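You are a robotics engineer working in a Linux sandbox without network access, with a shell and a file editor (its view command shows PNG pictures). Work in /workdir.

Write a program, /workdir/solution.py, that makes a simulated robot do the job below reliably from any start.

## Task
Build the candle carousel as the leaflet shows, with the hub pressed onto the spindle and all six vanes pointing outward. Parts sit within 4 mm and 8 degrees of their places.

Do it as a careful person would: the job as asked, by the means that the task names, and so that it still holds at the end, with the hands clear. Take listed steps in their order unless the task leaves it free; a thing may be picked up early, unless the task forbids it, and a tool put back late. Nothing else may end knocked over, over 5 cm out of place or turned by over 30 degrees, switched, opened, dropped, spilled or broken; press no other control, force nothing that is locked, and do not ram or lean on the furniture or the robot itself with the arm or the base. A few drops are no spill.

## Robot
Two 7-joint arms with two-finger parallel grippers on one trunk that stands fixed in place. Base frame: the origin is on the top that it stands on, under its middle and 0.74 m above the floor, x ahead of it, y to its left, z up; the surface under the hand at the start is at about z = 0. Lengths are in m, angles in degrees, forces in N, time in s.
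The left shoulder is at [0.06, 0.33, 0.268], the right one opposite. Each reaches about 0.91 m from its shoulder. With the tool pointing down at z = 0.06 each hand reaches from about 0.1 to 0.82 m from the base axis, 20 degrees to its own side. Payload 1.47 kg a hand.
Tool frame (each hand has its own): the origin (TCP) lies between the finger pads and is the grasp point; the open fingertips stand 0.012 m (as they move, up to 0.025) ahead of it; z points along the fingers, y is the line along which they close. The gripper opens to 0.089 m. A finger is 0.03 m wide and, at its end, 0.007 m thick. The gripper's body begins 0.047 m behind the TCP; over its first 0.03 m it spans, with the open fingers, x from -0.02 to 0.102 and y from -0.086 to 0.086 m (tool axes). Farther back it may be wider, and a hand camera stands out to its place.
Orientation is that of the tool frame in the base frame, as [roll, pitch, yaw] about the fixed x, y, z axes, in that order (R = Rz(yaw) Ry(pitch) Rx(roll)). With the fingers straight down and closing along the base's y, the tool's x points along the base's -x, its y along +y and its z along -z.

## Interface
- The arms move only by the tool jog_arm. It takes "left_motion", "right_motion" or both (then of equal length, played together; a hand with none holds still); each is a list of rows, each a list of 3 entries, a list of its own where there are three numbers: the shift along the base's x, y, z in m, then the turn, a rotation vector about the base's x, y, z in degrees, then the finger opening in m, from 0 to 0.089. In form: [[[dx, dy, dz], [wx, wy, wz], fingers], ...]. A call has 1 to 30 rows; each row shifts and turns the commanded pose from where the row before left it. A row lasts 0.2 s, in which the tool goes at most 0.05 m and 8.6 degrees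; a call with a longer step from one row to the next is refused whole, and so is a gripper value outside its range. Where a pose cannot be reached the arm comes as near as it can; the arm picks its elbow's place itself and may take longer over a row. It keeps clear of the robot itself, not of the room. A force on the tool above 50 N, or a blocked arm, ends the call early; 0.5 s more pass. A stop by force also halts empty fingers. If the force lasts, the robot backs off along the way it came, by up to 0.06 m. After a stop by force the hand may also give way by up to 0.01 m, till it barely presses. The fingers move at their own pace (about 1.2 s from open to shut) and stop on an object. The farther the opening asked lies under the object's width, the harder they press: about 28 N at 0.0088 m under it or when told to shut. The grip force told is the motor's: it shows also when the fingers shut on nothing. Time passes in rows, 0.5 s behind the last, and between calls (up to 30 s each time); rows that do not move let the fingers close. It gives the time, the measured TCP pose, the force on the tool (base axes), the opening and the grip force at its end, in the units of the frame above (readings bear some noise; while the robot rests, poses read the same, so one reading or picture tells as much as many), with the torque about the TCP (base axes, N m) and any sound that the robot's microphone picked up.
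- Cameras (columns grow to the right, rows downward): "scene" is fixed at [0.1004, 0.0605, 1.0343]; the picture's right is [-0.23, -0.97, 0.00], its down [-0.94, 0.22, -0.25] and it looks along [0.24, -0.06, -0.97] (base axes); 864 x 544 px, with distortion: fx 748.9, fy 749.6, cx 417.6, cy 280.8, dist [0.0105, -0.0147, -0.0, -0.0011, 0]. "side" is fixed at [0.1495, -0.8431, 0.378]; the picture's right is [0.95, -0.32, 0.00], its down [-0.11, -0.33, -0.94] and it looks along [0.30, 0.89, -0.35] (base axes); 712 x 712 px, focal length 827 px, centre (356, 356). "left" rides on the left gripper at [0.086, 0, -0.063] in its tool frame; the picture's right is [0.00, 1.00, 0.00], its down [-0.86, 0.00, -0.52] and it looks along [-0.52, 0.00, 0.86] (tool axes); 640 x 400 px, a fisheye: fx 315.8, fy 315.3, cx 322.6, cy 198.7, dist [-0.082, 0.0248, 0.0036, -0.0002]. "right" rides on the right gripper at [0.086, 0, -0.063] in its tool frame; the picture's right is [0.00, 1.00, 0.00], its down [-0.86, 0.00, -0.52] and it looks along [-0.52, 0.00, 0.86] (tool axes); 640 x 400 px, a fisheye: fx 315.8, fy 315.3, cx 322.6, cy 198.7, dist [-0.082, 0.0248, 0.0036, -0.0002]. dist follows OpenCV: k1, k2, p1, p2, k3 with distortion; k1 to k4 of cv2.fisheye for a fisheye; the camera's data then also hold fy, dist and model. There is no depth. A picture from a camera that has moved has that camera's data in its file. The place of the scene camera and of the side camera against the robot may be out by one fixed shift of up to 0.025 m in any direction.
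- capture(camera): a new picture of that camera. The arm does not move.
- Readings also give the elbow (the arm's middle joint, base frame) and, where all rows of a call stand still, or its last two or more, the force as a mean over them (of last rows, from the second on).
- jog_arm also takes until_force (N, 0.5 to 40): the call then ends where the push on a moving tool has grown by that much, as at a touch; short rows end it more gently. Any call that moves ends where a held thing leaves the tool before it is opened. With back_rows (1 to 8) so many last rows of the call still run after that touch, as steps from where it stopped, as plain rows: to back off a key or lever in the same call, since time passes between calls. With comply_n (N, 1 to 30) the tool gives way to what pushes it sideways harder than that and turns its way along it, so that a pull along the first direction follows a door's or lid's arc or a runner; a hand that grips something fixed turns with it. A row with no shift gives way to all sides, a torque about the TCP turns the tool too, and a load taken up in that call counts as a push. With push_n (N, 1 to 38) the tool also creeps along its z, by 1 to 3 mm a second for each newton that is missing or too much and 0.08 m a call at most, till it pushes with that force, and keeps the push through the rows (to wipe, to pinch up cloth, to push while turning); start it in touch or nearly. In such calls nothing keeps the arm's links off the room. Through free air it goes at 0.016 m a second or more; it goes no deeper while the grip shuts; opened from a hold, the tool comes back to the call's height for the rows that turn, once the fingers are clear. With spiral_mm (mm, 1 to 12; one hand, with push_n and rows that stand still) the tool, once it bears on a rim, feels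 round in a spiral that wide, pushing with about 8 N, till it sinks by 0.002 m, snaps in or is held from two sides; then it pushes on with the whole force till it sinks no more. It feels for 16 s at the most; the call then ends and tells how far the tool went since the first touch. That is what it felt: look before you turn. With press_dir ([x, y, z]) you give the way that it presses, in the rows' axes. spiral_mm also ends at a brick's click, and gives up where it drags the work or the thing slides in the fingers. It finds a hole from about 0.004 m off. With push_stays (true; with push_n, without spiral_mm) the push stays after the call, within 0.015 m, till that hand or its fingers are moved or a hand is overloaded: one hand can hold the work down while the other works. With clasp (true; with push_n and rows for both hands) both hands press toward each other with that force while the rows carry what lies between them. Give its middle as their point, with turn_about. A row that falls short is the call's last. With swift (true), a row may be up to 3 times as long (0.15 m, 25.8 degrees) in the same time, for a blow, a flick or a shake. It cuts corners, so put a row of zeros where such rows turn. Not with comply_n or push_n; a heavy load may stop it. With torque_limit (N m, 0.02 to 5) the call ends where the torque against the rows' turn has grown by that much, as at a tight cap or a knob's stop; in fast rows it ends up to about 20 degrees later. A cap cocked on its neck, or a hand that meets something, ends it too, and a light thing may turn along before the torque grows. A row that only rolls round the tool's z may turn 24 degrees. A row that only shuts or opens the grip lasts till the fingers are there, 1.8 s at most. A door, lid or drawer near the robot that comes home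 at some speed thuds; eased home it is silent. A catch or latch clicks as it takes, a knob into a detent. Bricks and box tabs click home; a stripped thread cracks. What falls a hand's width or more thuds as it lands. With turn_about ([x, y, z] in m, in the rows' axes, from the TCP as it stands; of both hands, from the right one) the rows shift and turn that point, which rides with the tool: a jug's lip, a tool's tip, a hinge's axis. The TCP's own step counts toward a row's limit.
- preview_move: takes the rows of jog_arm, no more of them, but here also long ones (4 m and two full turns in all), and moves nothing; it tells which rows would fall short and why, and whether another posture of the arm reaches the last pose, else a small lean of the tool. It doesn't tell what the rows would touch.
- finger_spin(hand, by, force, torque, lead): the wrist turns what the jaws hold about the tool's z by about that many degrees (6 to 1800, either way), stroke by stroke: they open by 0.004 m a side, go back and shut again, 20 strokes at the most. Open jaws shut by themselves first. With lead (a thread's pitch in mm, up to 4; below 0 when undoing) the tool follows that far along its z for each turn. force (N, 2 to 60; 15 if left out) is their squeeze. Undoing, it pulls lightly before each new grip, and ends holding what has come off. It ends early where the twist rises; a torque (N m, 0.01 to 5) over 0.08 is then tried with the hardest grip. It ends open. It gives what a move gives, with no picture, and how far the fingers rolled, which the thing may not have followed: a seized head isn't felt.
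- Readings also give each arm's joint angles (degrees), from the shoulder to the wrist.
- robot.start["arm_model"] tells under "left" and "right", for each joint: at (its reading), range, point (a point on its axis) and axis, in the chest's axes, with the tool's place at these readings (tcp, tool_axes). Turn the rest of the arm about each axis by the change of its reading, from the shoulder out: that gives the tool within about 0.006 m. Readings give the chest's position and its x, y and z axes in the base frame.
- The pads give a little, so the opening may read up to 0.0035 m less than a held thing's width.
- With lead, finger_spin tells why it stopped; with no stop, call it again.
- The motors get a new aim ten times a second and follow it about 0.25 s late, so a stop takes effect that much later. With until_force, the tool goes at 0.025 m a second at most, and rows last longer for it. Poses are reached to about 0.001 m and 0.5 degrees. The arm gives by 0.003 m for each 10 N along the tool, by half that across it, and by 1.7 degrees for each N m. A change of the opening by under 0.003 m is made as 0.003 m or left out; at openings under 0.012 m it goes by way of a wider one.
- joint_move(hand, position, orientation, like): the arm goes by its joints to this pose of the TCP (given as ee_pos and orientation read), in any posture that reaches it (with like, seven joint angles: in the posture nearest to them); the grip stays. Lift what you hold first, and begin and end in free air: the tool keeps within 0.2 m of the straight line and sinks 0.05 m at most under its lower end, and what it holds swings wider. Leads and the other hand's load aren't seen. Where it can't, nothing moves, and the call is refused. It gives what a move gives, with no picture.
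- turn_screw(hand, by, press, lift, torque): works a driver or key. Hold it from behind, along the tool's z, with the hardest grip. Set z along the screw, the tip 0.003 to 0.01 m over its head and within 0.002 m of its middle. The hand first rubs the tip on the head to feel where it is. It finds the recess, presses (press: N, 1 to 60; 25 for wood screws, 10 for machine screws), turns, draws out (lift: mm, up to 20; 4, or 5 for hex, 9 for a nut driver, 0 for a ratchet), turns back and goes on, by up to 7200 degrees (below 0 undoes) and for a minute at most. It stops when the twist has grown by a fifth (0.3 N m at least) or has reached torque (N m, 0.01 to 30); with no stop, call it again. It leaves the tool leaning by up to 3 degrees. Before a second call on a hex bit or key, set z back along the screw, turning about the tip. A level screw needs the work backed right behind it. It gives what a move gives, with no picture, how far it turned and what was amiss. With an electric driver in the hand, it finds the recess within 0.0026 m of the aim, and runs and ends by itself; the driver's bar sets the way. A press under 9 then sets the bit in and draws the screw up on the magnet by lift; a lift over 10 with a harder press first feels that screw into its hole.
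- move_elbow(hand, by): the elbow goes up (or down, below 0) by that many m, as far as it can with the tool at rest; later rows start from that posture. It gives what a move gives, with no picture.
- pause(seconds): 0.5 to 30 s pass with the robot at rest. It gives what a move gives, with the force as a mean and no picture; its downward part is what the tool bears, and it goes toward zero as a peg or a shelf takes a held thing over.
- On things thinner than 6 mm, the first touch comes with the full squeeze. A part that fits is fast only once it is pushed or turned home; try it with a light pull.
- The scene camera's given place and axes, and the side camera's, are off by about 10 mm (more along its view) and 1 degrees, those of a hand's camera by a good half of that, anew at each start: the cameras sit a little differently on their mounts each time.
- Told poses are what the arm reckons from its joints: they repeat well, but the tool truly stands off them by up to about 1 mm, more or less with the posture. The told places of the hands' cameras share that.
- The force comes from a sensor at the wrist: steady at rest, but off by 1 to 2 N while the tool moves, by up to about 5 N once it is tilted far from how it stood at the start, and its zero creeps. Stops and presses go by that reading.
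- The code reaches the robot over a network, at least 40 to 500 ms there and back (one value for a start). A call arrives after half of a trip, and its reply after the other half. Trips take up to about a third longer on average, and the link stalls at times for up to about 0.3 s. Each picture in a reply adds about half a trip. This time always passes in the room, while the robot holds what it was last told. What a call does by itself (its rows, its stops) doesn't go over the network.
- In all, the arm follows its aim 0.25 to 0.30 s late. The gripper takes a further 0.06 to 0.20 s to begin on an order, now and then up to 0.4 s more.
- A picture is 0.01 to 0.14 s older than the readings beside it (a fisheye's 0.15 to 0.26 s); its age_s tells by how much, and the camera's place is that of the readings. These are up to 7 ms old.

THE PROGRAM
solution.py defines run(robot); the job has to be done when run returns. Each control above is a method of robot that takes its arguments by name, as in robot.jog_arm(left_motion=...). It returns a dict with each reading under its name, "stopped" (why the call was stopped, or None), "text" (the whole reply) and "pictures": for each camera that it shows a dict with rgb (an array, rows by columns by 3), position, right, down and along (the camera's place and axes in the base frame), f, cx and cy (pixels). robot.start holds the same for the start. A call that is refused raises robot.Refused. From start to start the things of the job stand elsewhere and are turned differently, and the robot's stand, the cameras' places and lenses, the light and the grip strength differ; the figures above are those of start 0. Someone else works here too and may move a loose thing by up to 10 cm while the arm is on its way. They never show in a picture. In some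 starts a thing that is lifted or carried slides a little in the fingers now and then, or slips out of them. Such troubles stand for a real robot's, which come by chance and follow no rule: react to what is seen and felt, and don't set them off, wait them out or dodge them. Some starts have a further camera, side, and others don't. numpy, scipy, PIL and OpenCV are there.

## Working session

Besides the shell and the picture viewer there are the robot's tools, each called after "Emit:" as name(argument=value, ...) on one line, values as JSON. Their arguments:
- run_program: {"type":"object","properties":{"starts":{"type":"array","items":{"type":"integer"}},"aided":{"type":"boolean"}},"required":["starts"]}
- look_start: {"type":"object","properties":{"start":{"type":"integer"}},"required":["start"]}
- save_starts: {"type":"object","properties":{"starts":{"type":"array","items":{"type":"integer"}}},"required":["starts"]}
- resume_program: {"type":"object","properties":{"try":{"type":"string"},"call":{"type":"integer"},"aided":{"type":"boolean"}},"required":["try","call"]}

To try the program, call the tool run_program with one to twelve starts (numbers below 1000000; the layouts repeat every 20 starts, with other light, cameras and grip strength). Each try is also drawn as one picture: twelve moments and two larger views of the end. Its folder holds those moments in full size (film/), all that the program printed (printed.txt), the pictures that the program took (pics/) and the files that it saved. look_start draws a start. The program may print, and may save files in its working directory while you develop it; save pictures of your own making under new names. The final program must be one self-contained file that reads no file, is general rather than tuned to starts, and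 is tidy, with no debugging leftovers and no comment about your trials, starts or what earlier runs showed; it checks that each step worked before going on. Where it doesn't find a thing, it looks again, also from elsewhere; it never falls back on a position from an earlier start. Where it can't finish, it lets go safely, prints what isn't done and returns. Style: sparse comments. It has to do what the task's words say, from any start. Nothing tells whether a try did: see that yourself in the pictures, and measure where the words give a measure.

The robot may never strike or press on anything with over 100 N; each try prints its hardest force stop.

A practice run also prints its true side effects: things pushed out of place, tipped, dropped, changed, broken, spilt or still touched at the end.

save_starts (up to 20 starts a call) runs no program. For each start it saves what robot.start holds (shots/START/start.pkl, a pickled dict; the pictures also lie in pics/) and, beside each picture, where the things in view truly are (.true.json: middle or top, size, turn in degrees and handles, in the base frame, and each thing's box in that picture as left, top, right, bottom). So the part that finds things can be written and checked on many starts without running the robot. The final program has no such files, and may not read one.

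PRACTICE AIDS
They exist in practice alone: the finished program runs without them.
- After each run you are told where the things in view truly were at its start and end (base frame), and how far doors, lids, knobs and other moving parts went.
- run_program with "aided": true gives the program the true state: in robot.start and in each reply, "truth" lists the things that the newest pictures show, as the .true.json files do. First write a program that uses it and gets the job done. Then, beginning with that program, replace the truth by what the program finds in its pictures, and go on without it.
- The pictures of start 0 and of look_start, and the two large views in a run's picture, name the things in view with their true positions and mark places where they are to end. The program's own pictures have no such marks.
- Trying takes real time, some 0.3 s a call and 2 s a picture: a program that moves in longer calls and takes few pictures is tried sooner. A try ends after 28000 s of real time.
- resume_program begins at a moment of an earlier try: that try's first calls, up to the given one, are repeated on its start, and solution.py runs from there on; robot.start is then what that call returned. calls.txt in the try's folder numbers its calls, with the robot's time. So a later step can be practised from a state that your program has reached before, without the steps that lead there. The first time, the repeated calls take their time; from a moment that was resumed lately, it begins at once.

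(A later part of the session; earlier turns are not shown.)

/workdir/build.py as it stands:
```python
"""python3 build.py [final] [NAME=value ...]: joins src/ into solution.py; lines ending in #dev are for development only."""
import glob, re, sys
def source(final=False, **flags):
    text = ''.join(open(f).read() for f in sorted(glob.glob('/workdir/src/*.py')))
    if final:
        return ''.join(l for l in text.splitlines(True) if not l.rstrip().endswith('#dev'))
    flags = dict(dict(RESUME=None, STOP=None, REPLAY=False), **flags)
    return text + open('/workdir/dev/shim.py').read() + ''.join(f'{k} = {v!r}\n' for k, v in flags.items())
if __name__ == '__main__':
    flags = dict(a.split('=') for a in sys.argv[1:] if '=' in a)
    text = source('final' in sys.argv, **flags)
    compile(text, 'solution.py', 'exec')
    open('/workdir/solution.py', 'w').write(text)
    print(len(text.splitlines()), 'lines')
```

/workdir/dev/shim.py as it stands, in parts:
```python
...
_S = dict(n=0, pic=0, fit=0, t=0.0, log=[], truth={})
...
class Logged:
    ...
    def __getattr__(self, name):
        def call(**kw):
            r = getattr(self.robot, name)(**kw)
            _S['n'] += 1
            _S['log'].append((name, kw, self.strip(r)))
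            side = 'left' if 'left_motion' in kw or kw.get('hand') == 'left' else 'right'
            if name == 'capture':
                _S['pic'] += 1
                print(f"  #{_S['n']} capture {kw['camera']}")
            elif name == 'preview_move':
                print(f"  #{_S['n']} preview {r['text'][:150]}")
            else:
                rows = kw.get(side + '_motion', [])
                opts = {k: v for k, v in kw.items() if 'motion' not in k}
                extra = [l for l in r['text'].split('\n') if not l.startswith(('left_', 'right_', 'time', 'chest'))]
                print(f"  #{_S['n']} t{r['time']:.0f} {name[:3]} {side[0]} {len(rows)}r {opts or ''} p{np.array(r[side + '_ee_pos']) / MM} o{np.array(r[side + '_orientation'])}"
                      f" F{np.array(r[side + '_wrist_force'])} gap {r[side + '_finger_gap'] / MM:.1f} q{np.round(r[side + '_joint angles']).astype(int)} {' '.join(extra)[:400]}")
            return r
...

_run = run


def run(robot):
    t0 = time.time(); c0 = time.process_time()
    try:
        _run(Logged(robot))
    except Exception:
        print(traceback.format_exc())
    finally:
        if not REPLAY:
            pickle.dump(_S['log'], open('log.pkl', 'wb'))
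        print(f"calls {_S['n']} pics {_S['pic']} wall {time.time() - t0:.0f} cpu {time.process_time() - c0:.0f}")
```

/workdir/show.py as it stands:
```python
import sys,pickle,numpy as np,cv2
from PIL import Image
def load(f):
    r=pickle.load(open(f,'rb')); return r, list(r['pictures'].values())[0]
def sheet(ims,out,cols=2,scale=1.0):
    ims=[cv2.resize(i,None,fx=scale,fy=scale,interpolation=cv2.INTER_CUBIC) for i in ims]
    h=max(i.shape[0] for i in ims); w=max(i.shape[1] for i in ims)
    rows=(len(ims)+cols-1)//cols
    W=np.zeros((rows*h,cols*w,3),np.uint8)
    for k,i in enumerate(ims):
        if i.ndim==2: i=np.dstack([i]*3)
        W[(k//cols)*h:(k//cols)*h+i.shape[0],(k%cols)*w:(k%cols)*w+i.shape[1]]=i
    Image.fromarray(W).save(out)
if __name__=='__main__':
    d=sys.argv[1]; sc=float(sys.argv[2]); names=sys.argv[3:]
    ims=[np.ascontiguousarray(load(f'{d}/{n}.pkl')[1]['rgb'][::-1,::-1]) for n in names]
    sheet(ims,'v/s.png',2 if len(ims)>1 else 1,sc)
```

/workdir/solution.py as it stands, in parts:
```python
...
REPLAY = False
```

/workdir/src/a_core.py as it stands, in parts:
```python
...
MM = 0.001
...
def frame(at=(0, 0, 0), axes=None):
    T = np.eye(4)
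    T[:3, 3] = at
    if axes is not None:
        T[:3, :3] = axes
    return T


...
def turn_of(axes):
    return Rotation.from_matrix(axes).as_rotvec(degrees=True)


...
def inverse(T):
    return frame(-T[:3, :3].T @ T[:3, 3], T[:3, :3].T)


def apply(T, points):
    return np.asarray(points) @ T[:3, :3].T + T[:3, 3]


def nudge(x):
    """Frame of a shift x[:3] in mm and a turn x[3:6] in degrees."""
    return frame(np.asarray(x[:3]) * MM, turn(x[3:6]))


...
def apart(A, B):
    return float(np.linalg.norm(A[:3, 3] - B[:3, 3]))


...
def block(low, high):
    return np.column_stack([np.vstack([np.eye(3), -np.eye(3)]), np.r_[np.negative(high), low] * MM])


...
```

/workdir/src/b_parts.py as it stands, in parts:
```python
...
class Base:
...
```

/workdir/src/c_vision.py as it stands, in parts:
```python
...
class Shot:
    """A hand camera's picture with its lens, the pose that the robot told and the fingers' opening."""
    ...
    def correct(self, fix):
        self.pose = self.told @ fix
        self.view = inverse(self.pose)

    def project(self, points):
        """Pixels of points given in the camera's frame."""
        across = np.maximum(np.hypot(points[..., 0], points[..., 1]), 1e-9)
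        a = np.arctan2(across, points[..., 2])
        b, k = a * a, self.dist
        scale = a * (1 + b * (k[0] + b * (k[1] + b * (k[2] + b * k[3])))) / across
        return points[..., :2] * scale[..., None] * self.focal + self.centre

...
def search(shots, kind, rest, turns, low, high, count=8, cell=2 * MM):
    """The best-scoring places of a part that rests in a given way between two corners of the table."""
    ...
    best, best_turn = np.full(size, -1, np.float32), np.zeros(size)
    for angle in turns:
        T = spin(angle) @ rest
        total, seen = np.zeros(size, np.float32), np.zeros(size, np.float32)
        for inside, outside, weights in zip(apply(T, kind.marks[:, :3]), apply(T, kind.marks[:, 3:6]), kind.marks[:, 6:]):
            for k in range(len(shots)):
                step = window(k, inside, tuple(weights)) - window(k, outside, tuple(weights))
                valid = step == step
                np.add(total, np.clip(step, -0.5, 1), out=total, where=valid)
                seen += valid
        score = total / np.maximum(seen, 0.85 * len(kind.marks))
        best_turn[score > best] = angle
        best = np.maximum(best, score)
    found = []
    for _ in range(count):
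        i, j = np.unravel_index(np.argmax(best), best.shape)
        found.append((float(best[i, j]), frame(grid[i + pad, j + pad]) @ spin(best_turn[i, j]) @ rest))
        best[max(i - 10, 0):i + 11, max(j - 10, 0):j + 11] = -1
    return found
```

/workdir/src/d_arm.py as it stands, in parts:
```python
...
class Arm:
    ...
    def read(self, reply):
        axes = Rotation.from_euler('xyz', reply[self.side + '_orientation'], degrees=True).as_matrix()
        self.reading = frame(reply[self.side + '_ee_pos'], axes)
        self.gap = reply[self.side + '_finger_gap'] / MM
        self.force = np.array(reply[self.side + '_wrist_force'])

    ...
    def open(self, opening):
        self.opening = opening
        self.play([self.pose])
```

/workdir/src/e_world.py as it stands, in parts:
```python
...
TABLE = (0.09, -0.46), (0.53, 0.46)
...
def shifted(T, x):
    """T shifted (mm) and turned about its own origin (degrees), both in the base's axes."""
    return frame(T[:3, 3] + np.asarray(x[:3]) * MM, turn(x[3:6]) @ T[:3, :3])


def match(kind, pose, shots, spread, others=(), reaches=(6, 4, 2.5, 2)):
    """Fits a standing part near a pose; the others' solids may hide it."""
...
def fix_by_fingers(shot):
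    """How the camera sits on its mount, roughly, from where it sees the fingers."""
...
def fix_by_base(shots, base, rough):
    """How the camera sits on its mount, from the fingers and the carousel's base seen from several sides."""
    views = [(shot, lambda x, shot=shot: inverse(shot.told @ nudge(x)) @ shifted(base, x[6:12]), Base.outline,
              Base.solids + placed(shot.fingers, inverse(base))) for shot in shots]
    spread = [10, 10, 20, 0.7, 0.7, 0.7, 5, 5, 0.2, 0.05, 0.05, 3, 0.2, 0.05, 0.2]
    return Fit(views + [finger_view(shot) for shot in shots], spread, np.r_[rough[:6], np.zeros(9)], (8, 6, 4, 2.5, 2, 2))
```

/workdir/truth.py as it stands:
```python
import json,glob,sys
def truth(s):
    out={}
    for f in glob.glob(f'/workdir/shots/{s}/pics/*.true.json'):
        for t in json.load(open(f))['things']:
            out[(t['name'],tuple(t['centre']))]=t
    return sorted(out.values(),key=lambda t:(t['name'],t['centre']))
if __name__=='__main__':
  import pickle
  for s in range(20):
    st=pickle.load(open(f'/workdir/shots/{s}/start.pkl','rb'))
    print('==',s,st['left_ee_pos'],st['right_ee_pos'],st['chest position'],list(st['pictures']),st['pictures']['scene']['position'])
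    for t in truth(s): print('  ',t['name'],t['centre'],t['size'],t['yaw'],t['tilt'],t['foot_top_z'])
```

```bash
cd /workdir && python3 - <<'EOF'
s=open('dev/shim.py').read()
s=s.replace("""_run = run


def run(robot):
    t0 = time.time(); c0 = time.process_time()
    try:
        _run(Logged(robot))
    except Exception:
        print(traceback.format_exc())
    finally:
        if not REPLAY:
            pickle.dump(_S['log'], open('log.pkl', 'wb'))
        print(""","""_run = run
import builtins
_out = []


def print(*a):
    text = ' '.join(str(x) for x in a)
    _out.append(text)
    if REPLAY or not text.startswith(('  ', 'CHECK')):
        builtins.print(text)


def run(robot):
    t0 = time.time(); c0 = time.process_time()
    try:
        _run(Logged(robot))
    except Exception:
        print(traceback.format_exc())
    finally:
        if not REPLAY:
            pickle.dump(_S['log'], open('log.pkl', 'wb'))
            open('trace.txt', 'w').write('\\n'.join(_out) + '\\n')
        print(""")
s=s.replace("""if not l.startswith(('left_', 'right_', 'time', 'chest'))]""","""if not l.startswith(('left_', 'right_', 'time', 'chest')) and 'joints allow' not in l]""")
s=s.replace(""" q{np.round(r[side + '_joint angles']).astype(int)} """,""" q{np.round(r[side + '_joint angles']).astype(int)} e{r[side + '_elbow'][2]:.2f} """)
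open('dev/shim.py','w').write(s)
EOF
cat > dev/replay.py <<'EOF'
"""Offline helpers: env() gives the program's globals, Replay feeds recorded replies."""
import sys, pickle, os, cv2, numpy as np
sys.path.insert(0,'/workdir')
from build import source
def env(quiet=False, **flags):
    g={'__name__':'sol'}; exec(compile(source(REPLAY=True, **flags),'solution_dev.py','exec'),g)
    if quiet: g['print']=lambda *a: None; g['dbg']=lambda *a: None
    return g
def unpack(r):
    r=dict(r); r['pictures']={k:dict(v,rgb=cv2.imdecode(v['rgb'],1)) for k,v in r['pictures'].items()}; return r
class End(BaseException): pass
class Replay:
    class Refused(Exception): pass
    def __init__(s, run, first=0):
        s.log=pickle.load(open(f'/workdir/runs/{run}/log.pkl','rb')); s.n=first; s.start=unpack(s.log[first][2])
    def __getattr__(s,name):
        def call(**kw):
            s.n+=1
            if s.n>=len(s.log) or s.log[s.n][0]!=name: raise End(f'call {s.n}: {name} vs {s.log[s.n][0] if s.n<len(s.log) else None}')
            return unpack(s.log[s.n][2])
        return call
EOF
cat > dev/mkshots.py <<'EOF'
from replay import *
g=env(quiet=True); globals().update({k:v for k,v in g.items() if k not in('print','__name__')})
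out={}
for n in (1,3,6,13,17,18):
    R=Replay(f'006_start{n}'); caps=[]
    for k,(name,kw,r) in enumerate(R.log):
        if name=='jog_arm': last=r
        if name=='capture': caps.append((kw['camera'],r['pictures'][kw['camera']],last[kw['camera']+'_finger_gap']/MM,last))
    fix={}
    for side in ('right','left'):
        C=[c for c in caps if c[0]==side]
        S=[Shot(dict(c[1],rgb=cv2.imdecode(c[1]['rgb'],1)),c[2]) for c in C]
        rough=max((fix_by_fingers(s) for s in S[:2]),key=lambda f:f.count)
        for s in S: s.correct(nudge(rough.x))
        sc,base=search(S[:4],Base,Base.rests[0],Base.turns,*TABLE,count=1,cell=3*MM)[0]
        base=match(Base,base,S[4:5],Base.spread,reaches=(10,6,4,2)).pose
        f=fix_by_base(S[4:]+S[:1],base,rough.x); fix[side]=nudge(f.x)
        print(n,side,f.x.round(2),round(f.score,2),shifted(base,f.x[6:12])[:3,3]*1e3)
        sl=[]
        for s,c in zip(S,C):
            T=frame(c[3][side+'_ee_pos'],Rotation.from_euler('xyz',c[3][side+'_orientation'],degrees=True).as_matrix())
            D=inverse(T)@s.tool; sl.append(np.r_[D[:3,3]*1e3,turn_of(D[:3,:3])])
        if n==1: print(np.array(sl))
    out[n]=[(c[1],c[2],fix[c[0]]) for c in caps]
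pickle.dump(out,open('/workdir/dev/survey.pkl','wb'))
EOF
cd dev && python3 mkshots.py
```

```text
1 right [ 3.66  3.96  4.75  0.05  0.29  0.03 -0.75  0.36 -0.03 -0.    0.    0.2   0.4  -0.03 -0.14] 0.87 [326.67 -22.48  -0.46]
[[ 0.58  0.09  0.55  0.1  -0.04 -0.03]
 [-0.01  0.68  0.42  0.07  0.05  0.  ]
 [-0.75  0.11  0.24 -0.13  0.01  0.08]
 [-0.88 -0.89  0.16 -0.08 -0.03  0.03]
 [-0.23 -0.84  0.17 -0.05 -0.1   0.01]
 [-0.45  0.74  0.24 -0.    0.04 -0.01]
 [ 0.95  0.35 -0.12  0.1   0.04 -0.  ]]
1 left [ 5.19 -1.82  0.77 -0.82  0.72 -0.    0.65  1.15  0.26  0.1  -0.08  0.37  0.41  0.01 -0.01] 0.91 [327.17 -21.78   0.03]
[[-0.73  0.19  0.15 -0.08 -0.01  0.09]
 [ 0.16  0.56  0.07  0.06  0.05 -0.01]
 [ 0.2  -0.34 -0.43  0.09 -0.07  0.02]
 [-0.04 -0.61 -0.15 -0.03 -0.06 -0.  ]
 [-0.39 -0.4  -0.47 -0.04 -0.09 -0.04]
 [ 0.56 -0.35 -0.39  0.1   0.05  0.04]
 [-0.09  0.53 -0.22 -0.11  0.06  0.07]]
3 right [  0.28 -10.93  -9.87  -0.46   0.41  -1.12   0.92   0.34  -0.03   0.03  -0.1    0.61   0.35  -0.03   0.21] 0.89 [319.29  -7.63  -0.74]
3 left [ 3.88 -3.6  -8.95 -0.21  0.24 -0.32 -0.1   0.41  0.07  0.04 -0.01  0.15  0.22 -0.02 -0.08] 0.84 [319.53  -7.    -0.3 ]
6 right [-3.16 -0.96  9.81  0.26  0.42 -0.12 -1.63  0.89  0.38  0.04  0.07  0.25  0.66 -0.01 -0.42] 0.88 [316.26 -16.4   -0.18]
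6 left [-8.1   6.75 -7.95 -0.14 -0.02  0.05 -0.78 -0.15  0.21 -0.03  0.02 -0.03  0.54 -0.01 -0.12] 0.85 [316.64 -16.9    0.24]
13 right [-3.69  6.79  5.99 -0.06 -0.04 -0.02 -1.02 -0.1  -0.23 -0.07 -0.   -0.05  0.43 -0.05 -0.31] 0.89 [349.05 -24.65  -0.7 ]
13 left [-4.15 -1.34 -5.45 -0.12  0.38 -0.15 -0.31  0.2  -0.02  0.02 -0.01  0.24  0.25 -0.01 -0.14] 0.91 [347.92 -23.25   0.34]
17 right [-5.82 -4.23  3.97 -0.09  0.27  0.17 -0.71  0.44 -0.22  0.04  0.    0.21  0.63  0.01  0.3 ] 0.89 [345.02  -1.74   0.09]
17 left [-4.12  0.91 -6.54  0.38  0.27  0.27 -0.97  0.3  -0.36  0.    0.03  0.06  0.17  0.06  0.22] 0.85 [345.14  -2.65  -0.81]
18 right [ 0.07  0.42  9.41 -0.14  0.45 -0.03 -0.03  0.38 -0.17 -0.01 -0.06  0.36  0.33 -0.05  0.31] 0.9 [313.82 -17.22  -0.1 ]
18 left [-3.49 -2.6   3.91 -0.36 -0.49  0.86 -0.06 -0.61  0.17 -0.05 -0.05 -0.45  0.54 -0.02 -0.06] 0.89 [313.54 -18.16  -0.13]
```

```bash
cd /workdir && cat > dev/t3.py <<'EOF'
from replay import *
import time
g=env(quiet=True); globals().update({k:v for k,v in g.items() if k not in('print','__name__')})
from truth import truth
D=pickle.load(open('/workdir/dev/survey.pkl','rb'))
names={Base:'carousel base',Pillar:'pillar',Taper:'beeswax taper',Spindle:'tree spindle',Bridge:'top bridge',Hub:'vane hub',Vane:'vane'}
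def shots_of(n):
    S=[]
    for p,gap,fix in D[n]:
        s=Shot(dict(p,rgb=cv2.imdecode(p['rgb'],1)),gap); s.correct(fix); S.append(s)
    return S
if __name__=='__main__':
  for n in map(int,sys.argv[1:]):
    S=shots_of(n); S=S[:4]+S[7:11]; T=truth(n); print(n)
    for K,cnt in ((Base,1),(Spindle,1),(Vane,6),(Taper,4),(Pillar,2),(Bridge,1),(Hub,1)):
        t=time.time(); out=[]
        for sc,P in search(S,K,K.rests[0],K.turns,*TABLE,cnt+3):
            near=sorted(S,key=lambda s:apart(s.pose,P))[:4]
            f=match(K,P,near,K.spread)
            c=apply(f.pose,[[0.045,0,0]] if K is Vane else [[0,0,0]])[0]
            d=min(np.linalg.norm(c[:2]-q['centre'][:2]) for q in T if q['name']==names[K])
            out.append(f'{sc:.2f}/{f.score:.2f}'+(f'({d*1e3:.1f})' if d<0.02 else 'x'))
        print('  ',K.name,' '.join(out),round(time.time()-t,1))
EOF
cd dev && python3 t3.py 1 3 6 13 17 18
```

```text
1
   base 0.87/0.90(1.0) 0.40/0.34x 0.32/0.27x 0.31/0.33x 5.0
   spindle 0.72/0.77(1.3) 0.32/0.15x 0.31/0.09x 0.31/0.15x 1.5
   vane 1.00/0.97(0.4) 1.00/1.00(0.3) 1.00/0.93(0.6) 0.98/0.99(0.7) 0.96/0.88(0.7) 0.94/0.90(0.8) 0.69/1.00(0.3) 0.64/0.28(2.4) 0.62/0.48(10.9) 7.3
   taper 0.74/0.76(2.8) 0.73/0.76(2.9) 0.73/0.78(2.8) 0.69/0.77(1.3) 0.55/0.37x 0.55/0.26x 0.51/0.21x 1.6
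   pillar 0.60/0.33x 0.56/0.22x 0.49/0.28x 0.49/0.75(0.8) 0.45/0.66(1.0) 3.0
   bridge 0.88/0.97(0.9) 0.53/0.38x 0.49/0.40x 0.39/0.31x 3.3
   hub 0.91/0.91(1.0) 0.31/0.15x 0.29/0.12x 0.28/0.24x 1.8
3
   base 0.87/0.85(0.6) 0.35/0.23x 0.35/0.36x 0.32/0.25x 5.1
   spindle 0.72/0.72(1.5) 0.33/0.13x 0.31/0.13x 0.29/0.11x 1.5
   vane 1.00/0.94(0.5) 1.00/0.99(0.7) 1.00/0.95(0.4) 0.97/0.99(0.7) 0.96/0.94(0.6) 0.92/0.93(0.6) 0.66/0.52(5.8) 0.63/0.25(1.4) 0.63/0.46(11.0) 6.7
   taper 0.77/0.67(2.6) 0.76/0.73(2.7) 0.74/0.73(1.8) 0.72/0.70(1.8) 0.55/0.35x 0.55/0.37x 0.52/0.22x 1.7
   pillar 0.61/0.61(0.9) 0.59/0.27x 0.58/0.37x 0.53/0.54(3.0) 0.49/0.34x 2.9
   bridge 0.86/0.89(0.7) 0.56/0.43x 0.51/0.39x 0.34/0.24x 3.4
   hub 0.85/0.96(0.5) 0.34/0.25x 0.31/0.26x 0.29/0.15x 1.7
6
   base 0.86/0.88(0.7) 0.41/0.28x 0.32/0.38x 0.30/0.28x 5.2
   spindle 0.73/0.76(1.3) 0.33/0.13x 0.32/0.13x 0.31/0.10x 1.5
   vane 1.00/0.96(1.1) 1.00/1.00(1.3) 1.00/0.96(1.0) 0.98/0.98(1.3) 0.96/0.93(1.4) 0.94/0.89(1.4) 0.63/0.53(1.9) 0.62/0.32x 0.61/0.32x 6.5
   taper 0.77/0.72(3.6) 0.74/0.72(2.0) 0.72/0.74(0.3) 0.69/0.65(2.4) 0.53/0.37x 0.53/0.31x 0.46/0.22x 1.7
   pillar 0.62/0.26x 0.57/0.68(0.7) 0.56/0.32x 0.52/0.31x 0.51/0.34x 3.0
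   bridge 0.88/0.93(0.5) 0.55/0.40x 0.52/0.38x 0.37/0.17x 3.2
   hub 0.85/0.93(0.6) 0.30/0.28x 0.29/0.24x 0.28/0.12x 1.6
13
   base 0.86/0.87(2.2) 0.39/0.31x 0.32/0.27x 0.32/0.26x 5.2
   spindle 0.70/0.82(1.6) 0.32/0.13x 0.32/0.14x 0.29/0.10x 1.5
   vane 1.00/0.96(2.3) 1.00/1.00(2.2) 1.00/0.96(2.4) 0.89/1.00(2.2) 0.88/0.92(2.1) 0.86/0.96(2.3) 0.65/0.45(7.6) 0.64/0.25(3.5) 0.62/0.34x 6.7
   taper 0.78/0.73(4.0) 0.76/0.76(0.5) 0.72/0.72(2.9) 0.72/0.75(2.9) 0.58/0.29x 0.57/0.37x 0.54/0.24x 1.8
   pillar 0.58/0.28x 0.54/0.79(1.4) 0.53/0.27x 0.52/0.27x 0.51/0.67(1.9) 3.6
   bridge 0.88/0.96(1.3) 0.53/0.44x 0.53/0.38x 0.40/0.42(18.9) 3.3
   hub 0.86/0.88(0.9) 0.32/0.14x 0.31/0.25x 0.29/0.12x 1.6
17
   base 0.86/0.88(0.9) 0.35/0.32x 0.34/0.32x 0.33/0.25x 5.0
   spindle 0.73/0.73(1.0) 0.33/0.15x 0.32/0.14x 0.31/0.11x 1.5
   vane 1.00/1.00(1.9) 1.00/0.96(1.8) 1.00/0.96(1.6) 0.97/0.99(2.2) 0.95/0.93(2.2) 0.93/0.95(2.4) 0.66/0.61(0.6) 0.63/0.87(1.7) 0.62/0.31x 6.9
   taper 0.76/0.74(3.1) 0.75/0.67(4.5) 0.73/0.74(0.0) 0.73/0.74(1.4) 0.56/0.30x 0.55/0.38x 0.47/0.24x 1.4
   pillar 0.58/0.63(0.7) 0.57/0.34x 0.54/0.28x 0.53/0.55(0.7) 0.52/0.29x 2.9
   bridge 0.86/0.91(0.9) 0.52/0.42x 0.49/0.40x 0.33/0.34(17.7) 2.9
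   hub 0.94/0.94(0.6) 0.32/0.22x 0.31/0.21x 0.29/0.26x 1.6
18
   base 0.85/0.89(0.5) 0.40/0.32x 0.37/0.14x 0.31/0.31x 5.4
   spindle 0.73/0.73(1.2) 0.33/0.14x 0.32/0.14x 0.31/0.12x 1.5
   vane 1.00/0.95(1.1) 1.00/0.98(1.2) 1.00/0.92(0.9) 0.98/0.97(2.0) 0.95/0.86(2.2) 0.92/0.90(2.2) 0.62/0.34x 0.62/0.49(3.5) 0.62/0.32x 6.3
   taper 0.74/0.74(0.8) 0.73/0.69(1.2) 0.71/0.57(2.1) 0.70/0.81(1.3) 0.54/0.31x 0.54/0.31x 0.48/0.21x 1.6
   pillar 0.59/0.33x 0.53/0.29x 0.52/0.26x 0.51/0.32x 0.49/0.70(0.7) 3.4
   bridge 0.85/0.88(0.2) 0.53/0.36x 0.51/0.36x 0.37/0.28x 2.9
   hub 0.92/0.93(0.5) 0.34/0.25x 0.31/0.22x 0.29/0.12x 1.6
```

```bash
cd /workdir/dev && cat > t4.py <<'EOF'
from t3 import *
from show import sheet
S=shots_of(18)[7:11]
ims=[]
for s in S[1:]:
    c=s.project(apply(s.view,np.array([0.44,0.30,0.08]))).astype(int)
    x0=int(np.clip(c[0]-160,0,320)); y0=int(np.clip(c[1]-120,0,160))
    ims.append(np.clip(s.rgb[y0:y0+240,x0:x0+320],0,255).astype(np.uint8))
for s in S[1:]:
    c=s.project(apply(s.view,np.array([0.44,0.30,0.08]))).astype(int)
    x0=int(np.clip(c[0]-160,0,320)); y0=int(np.clip(c[1]-120,0,160))
    ims.append(np.clip(s.tones[y0:y0+240,x0:x0+320,1]*300+60,0,255).astype(np.uint8))
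sheet(ims,'/workdir/v/s.png',3,1.5)
EOF
python3 t4.py
```

```text
(no output)
```

View /workdir/v/s.png

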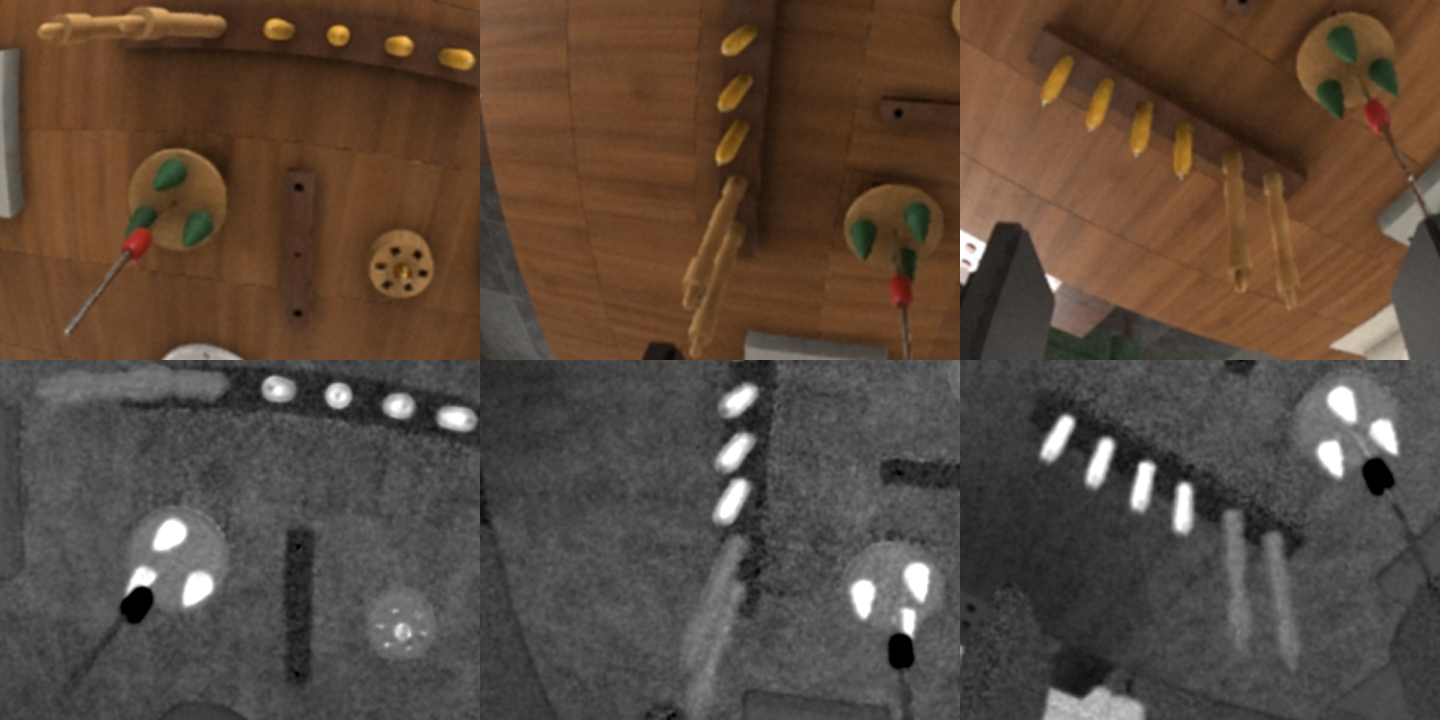

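```bash
cd /workdir && python3 - <<'EOF'
s=open('src/c_vision.py').read()
s=s.replace("np.add(total, np.clip(step, -0.5, 1), out=total, where=valid)","np.add(total, np.clip(np.minimum(step, 4 - step), -0.5, 1), out=total, where=valid)")
s=s.replace("score = total / np.maximum(seen, 0.85 * len(kind.marks))","score = total / np.maximum(seen, 0.85 * min(len(shots), 2) * len(kind.marks))")
open('src/c_vision.py','w').write(s)
s=open('dev/t3.py').read()
s=s.replace("f=match(K,P,near,K.spread)","f=match(K,P,near,K.spread,[block((-999,-999,0),(999,999,20))] if K is Taper else [])").replace("*TABLE,cnt+3","*TABLE,cnt+3,3*MM if K in (Base,Vane) else 2*MM")
open('dev/t3.py','w').write(s)
EOF
cd dev; python3 t3.py 1 6 13 18
```

```text
1
   base 0.79/0.90(1.0) 0.37/0.34x 0.30/0.32x 0.30/0.18x 2.7
   spindle 0.72/0.77(1.3) 0.31/0.15x 0.31/0.09x 0.30/0.15x 1.7
   vane 1.00/0.97(0.4) 1.00/1.00(0.3) 1.00/0.93(0.6) 0.98/0.99(0.7) 0.96/0.88(0.7) 0.94/0.90(0.8) 0.64/0.29(2.4) 0.60/0.34x 0.57/0.29(1.0) 2.9
   taper 0.74/0.85(2.8) 0.73/0.78(0.9) 0.73/0.82(2.2) 0.69/0.86(1.3) 0.55/0.33x 0.55/0.44x 0.51/0.30x 1.8
   pillar 0.49/0.75(0.8) 0.45/0.66(1.0) 0.45/0.22x 0.41/0.26x 0.32/0.29x 3.5
   bridge 0.84/0.97(0.9) 0.51/0.38x 0.48/0.40x 0.38/0.44(18.8) 3.6
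   hub 0.91/0.91(1.0) 0.30/0.16x 0.28/0.24x 0.27/0.22x 1.9
6
   base 0.82/0.88(0.7) 0.39/0.28x 0.32/0.38x 0.31/0.28x 2.6
   spindle 0.73/0.76(1.3) 0.33/0.13x 0.31/0.13x 0.31/0.10x 1.5
   vane 1.00/0.96(1.1) 1.00/1.00(1.3) 1.00/0.96(1.0) 0.99/0.98(1.3) 0.97/0.93(1.4) 0.95/0.89(1.4) 0.62/0.25(1.3) 0.60/0.31x 0.57/0.28(0.9) 2.9
   taper 0.77/0.76(3.0) 0.74/0.79(0.5) 0.72/0.83(0.9) 0.69/0.71(2.8) 0.53/0.42x 0.53/0.33x 0.46/0.31x 1.6
   pillar 0.56/0.68(0.7) 0.46/0.62(2.1) 0.45/0.32x 0.43/0.28x 0.39/0.34x 3.0
   bridge 0.88/0.93(0.5) 0.54/0.41x 0.51/0.38x 0.35/0.30x 3.5
   hub 0.85/0.93(0.6) 0.30/0.28x 0.29/0.24x 0.28/0.12x 2.0
13
   base 0.80/0.87(2.2) 0.37/0.31x 0.32/0.18x 0.30/0.26x 2.5
   spindle 0.70/0.82(1.6) 0.32/0.14x 0.31/0.13x 0.29/0.10x 1.5
   vane 1.00/0.96(2.3) 1.00/1.00(2.2) 1.00/0.96(2.4) 0.89/1.00(2.2) 0.88/0.92(2.1) 0.86/0.96(2.3) 0.62/0.25(3.5) 0.60/0.34x 0.56/0.26(3.1) 3.0
   taper 0.78/0.83(4.0) 0.76/0.85(2.9) 0.72/0.85(0.6) 0.72/0.82(3.3) 0.58/0.45x 0.57/0.42x 0.54/0.33x 1.5
   pillar 0.54/0.79(1.4) 0.51/0.67(1.9) 0.44/0.29x 0.42/0.27x 0.41/0.25x 3.0
   bridge 0.85/0.96(1.3) 0.53/0.38x 0.51/0.44x 0.38/0.32x 3.4
   hub 0.86/0.88(0.9) 0.31/0.25x 0.30/0.14x 0.29/0.12x 1.7
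18
   base 0.82/0.89(0.5) 0.38/0.32x 0.33/0.14x 0.30/0.32x 2.5
   spindle 0.73/0.73(1.2) 0.32/0.13x 0.31/0.14x 0.31/0.12x 1.5
   vane 1.00/0.98(1.2) 1.00/0.95(1.1) 1.00/0.92(0.9) 0.99/0.97(2.0) 0.96/0.87(2.2) 0.93/0.90(2.2) 0.62/0.32x 0.61/0.34x 0.57/0.25(0.2) 2.8
   taper 0.74/0.82(1.9) 0.73/0.83(1.6) 0.71/0.82(1.1) 0.70/0.79(1.5) 0.54/0.47x 0.54/0.37x 0.48/0.32x 1.5
   pillar 0.49/0.70(0.7) 0.46/0.59(1.1) 0.46/0.30x 0.42/0.28x 0.38/0.34x 3.0
   bridge 0.83/0.88(0.2) 0.50/0.36x 0.49/0.35x 0.37/0.28x 3.7
   hub 0.92/0.93(0.5) 0.34/0.25x 0.31/0.22x 0.28/0.26x 1.8
```

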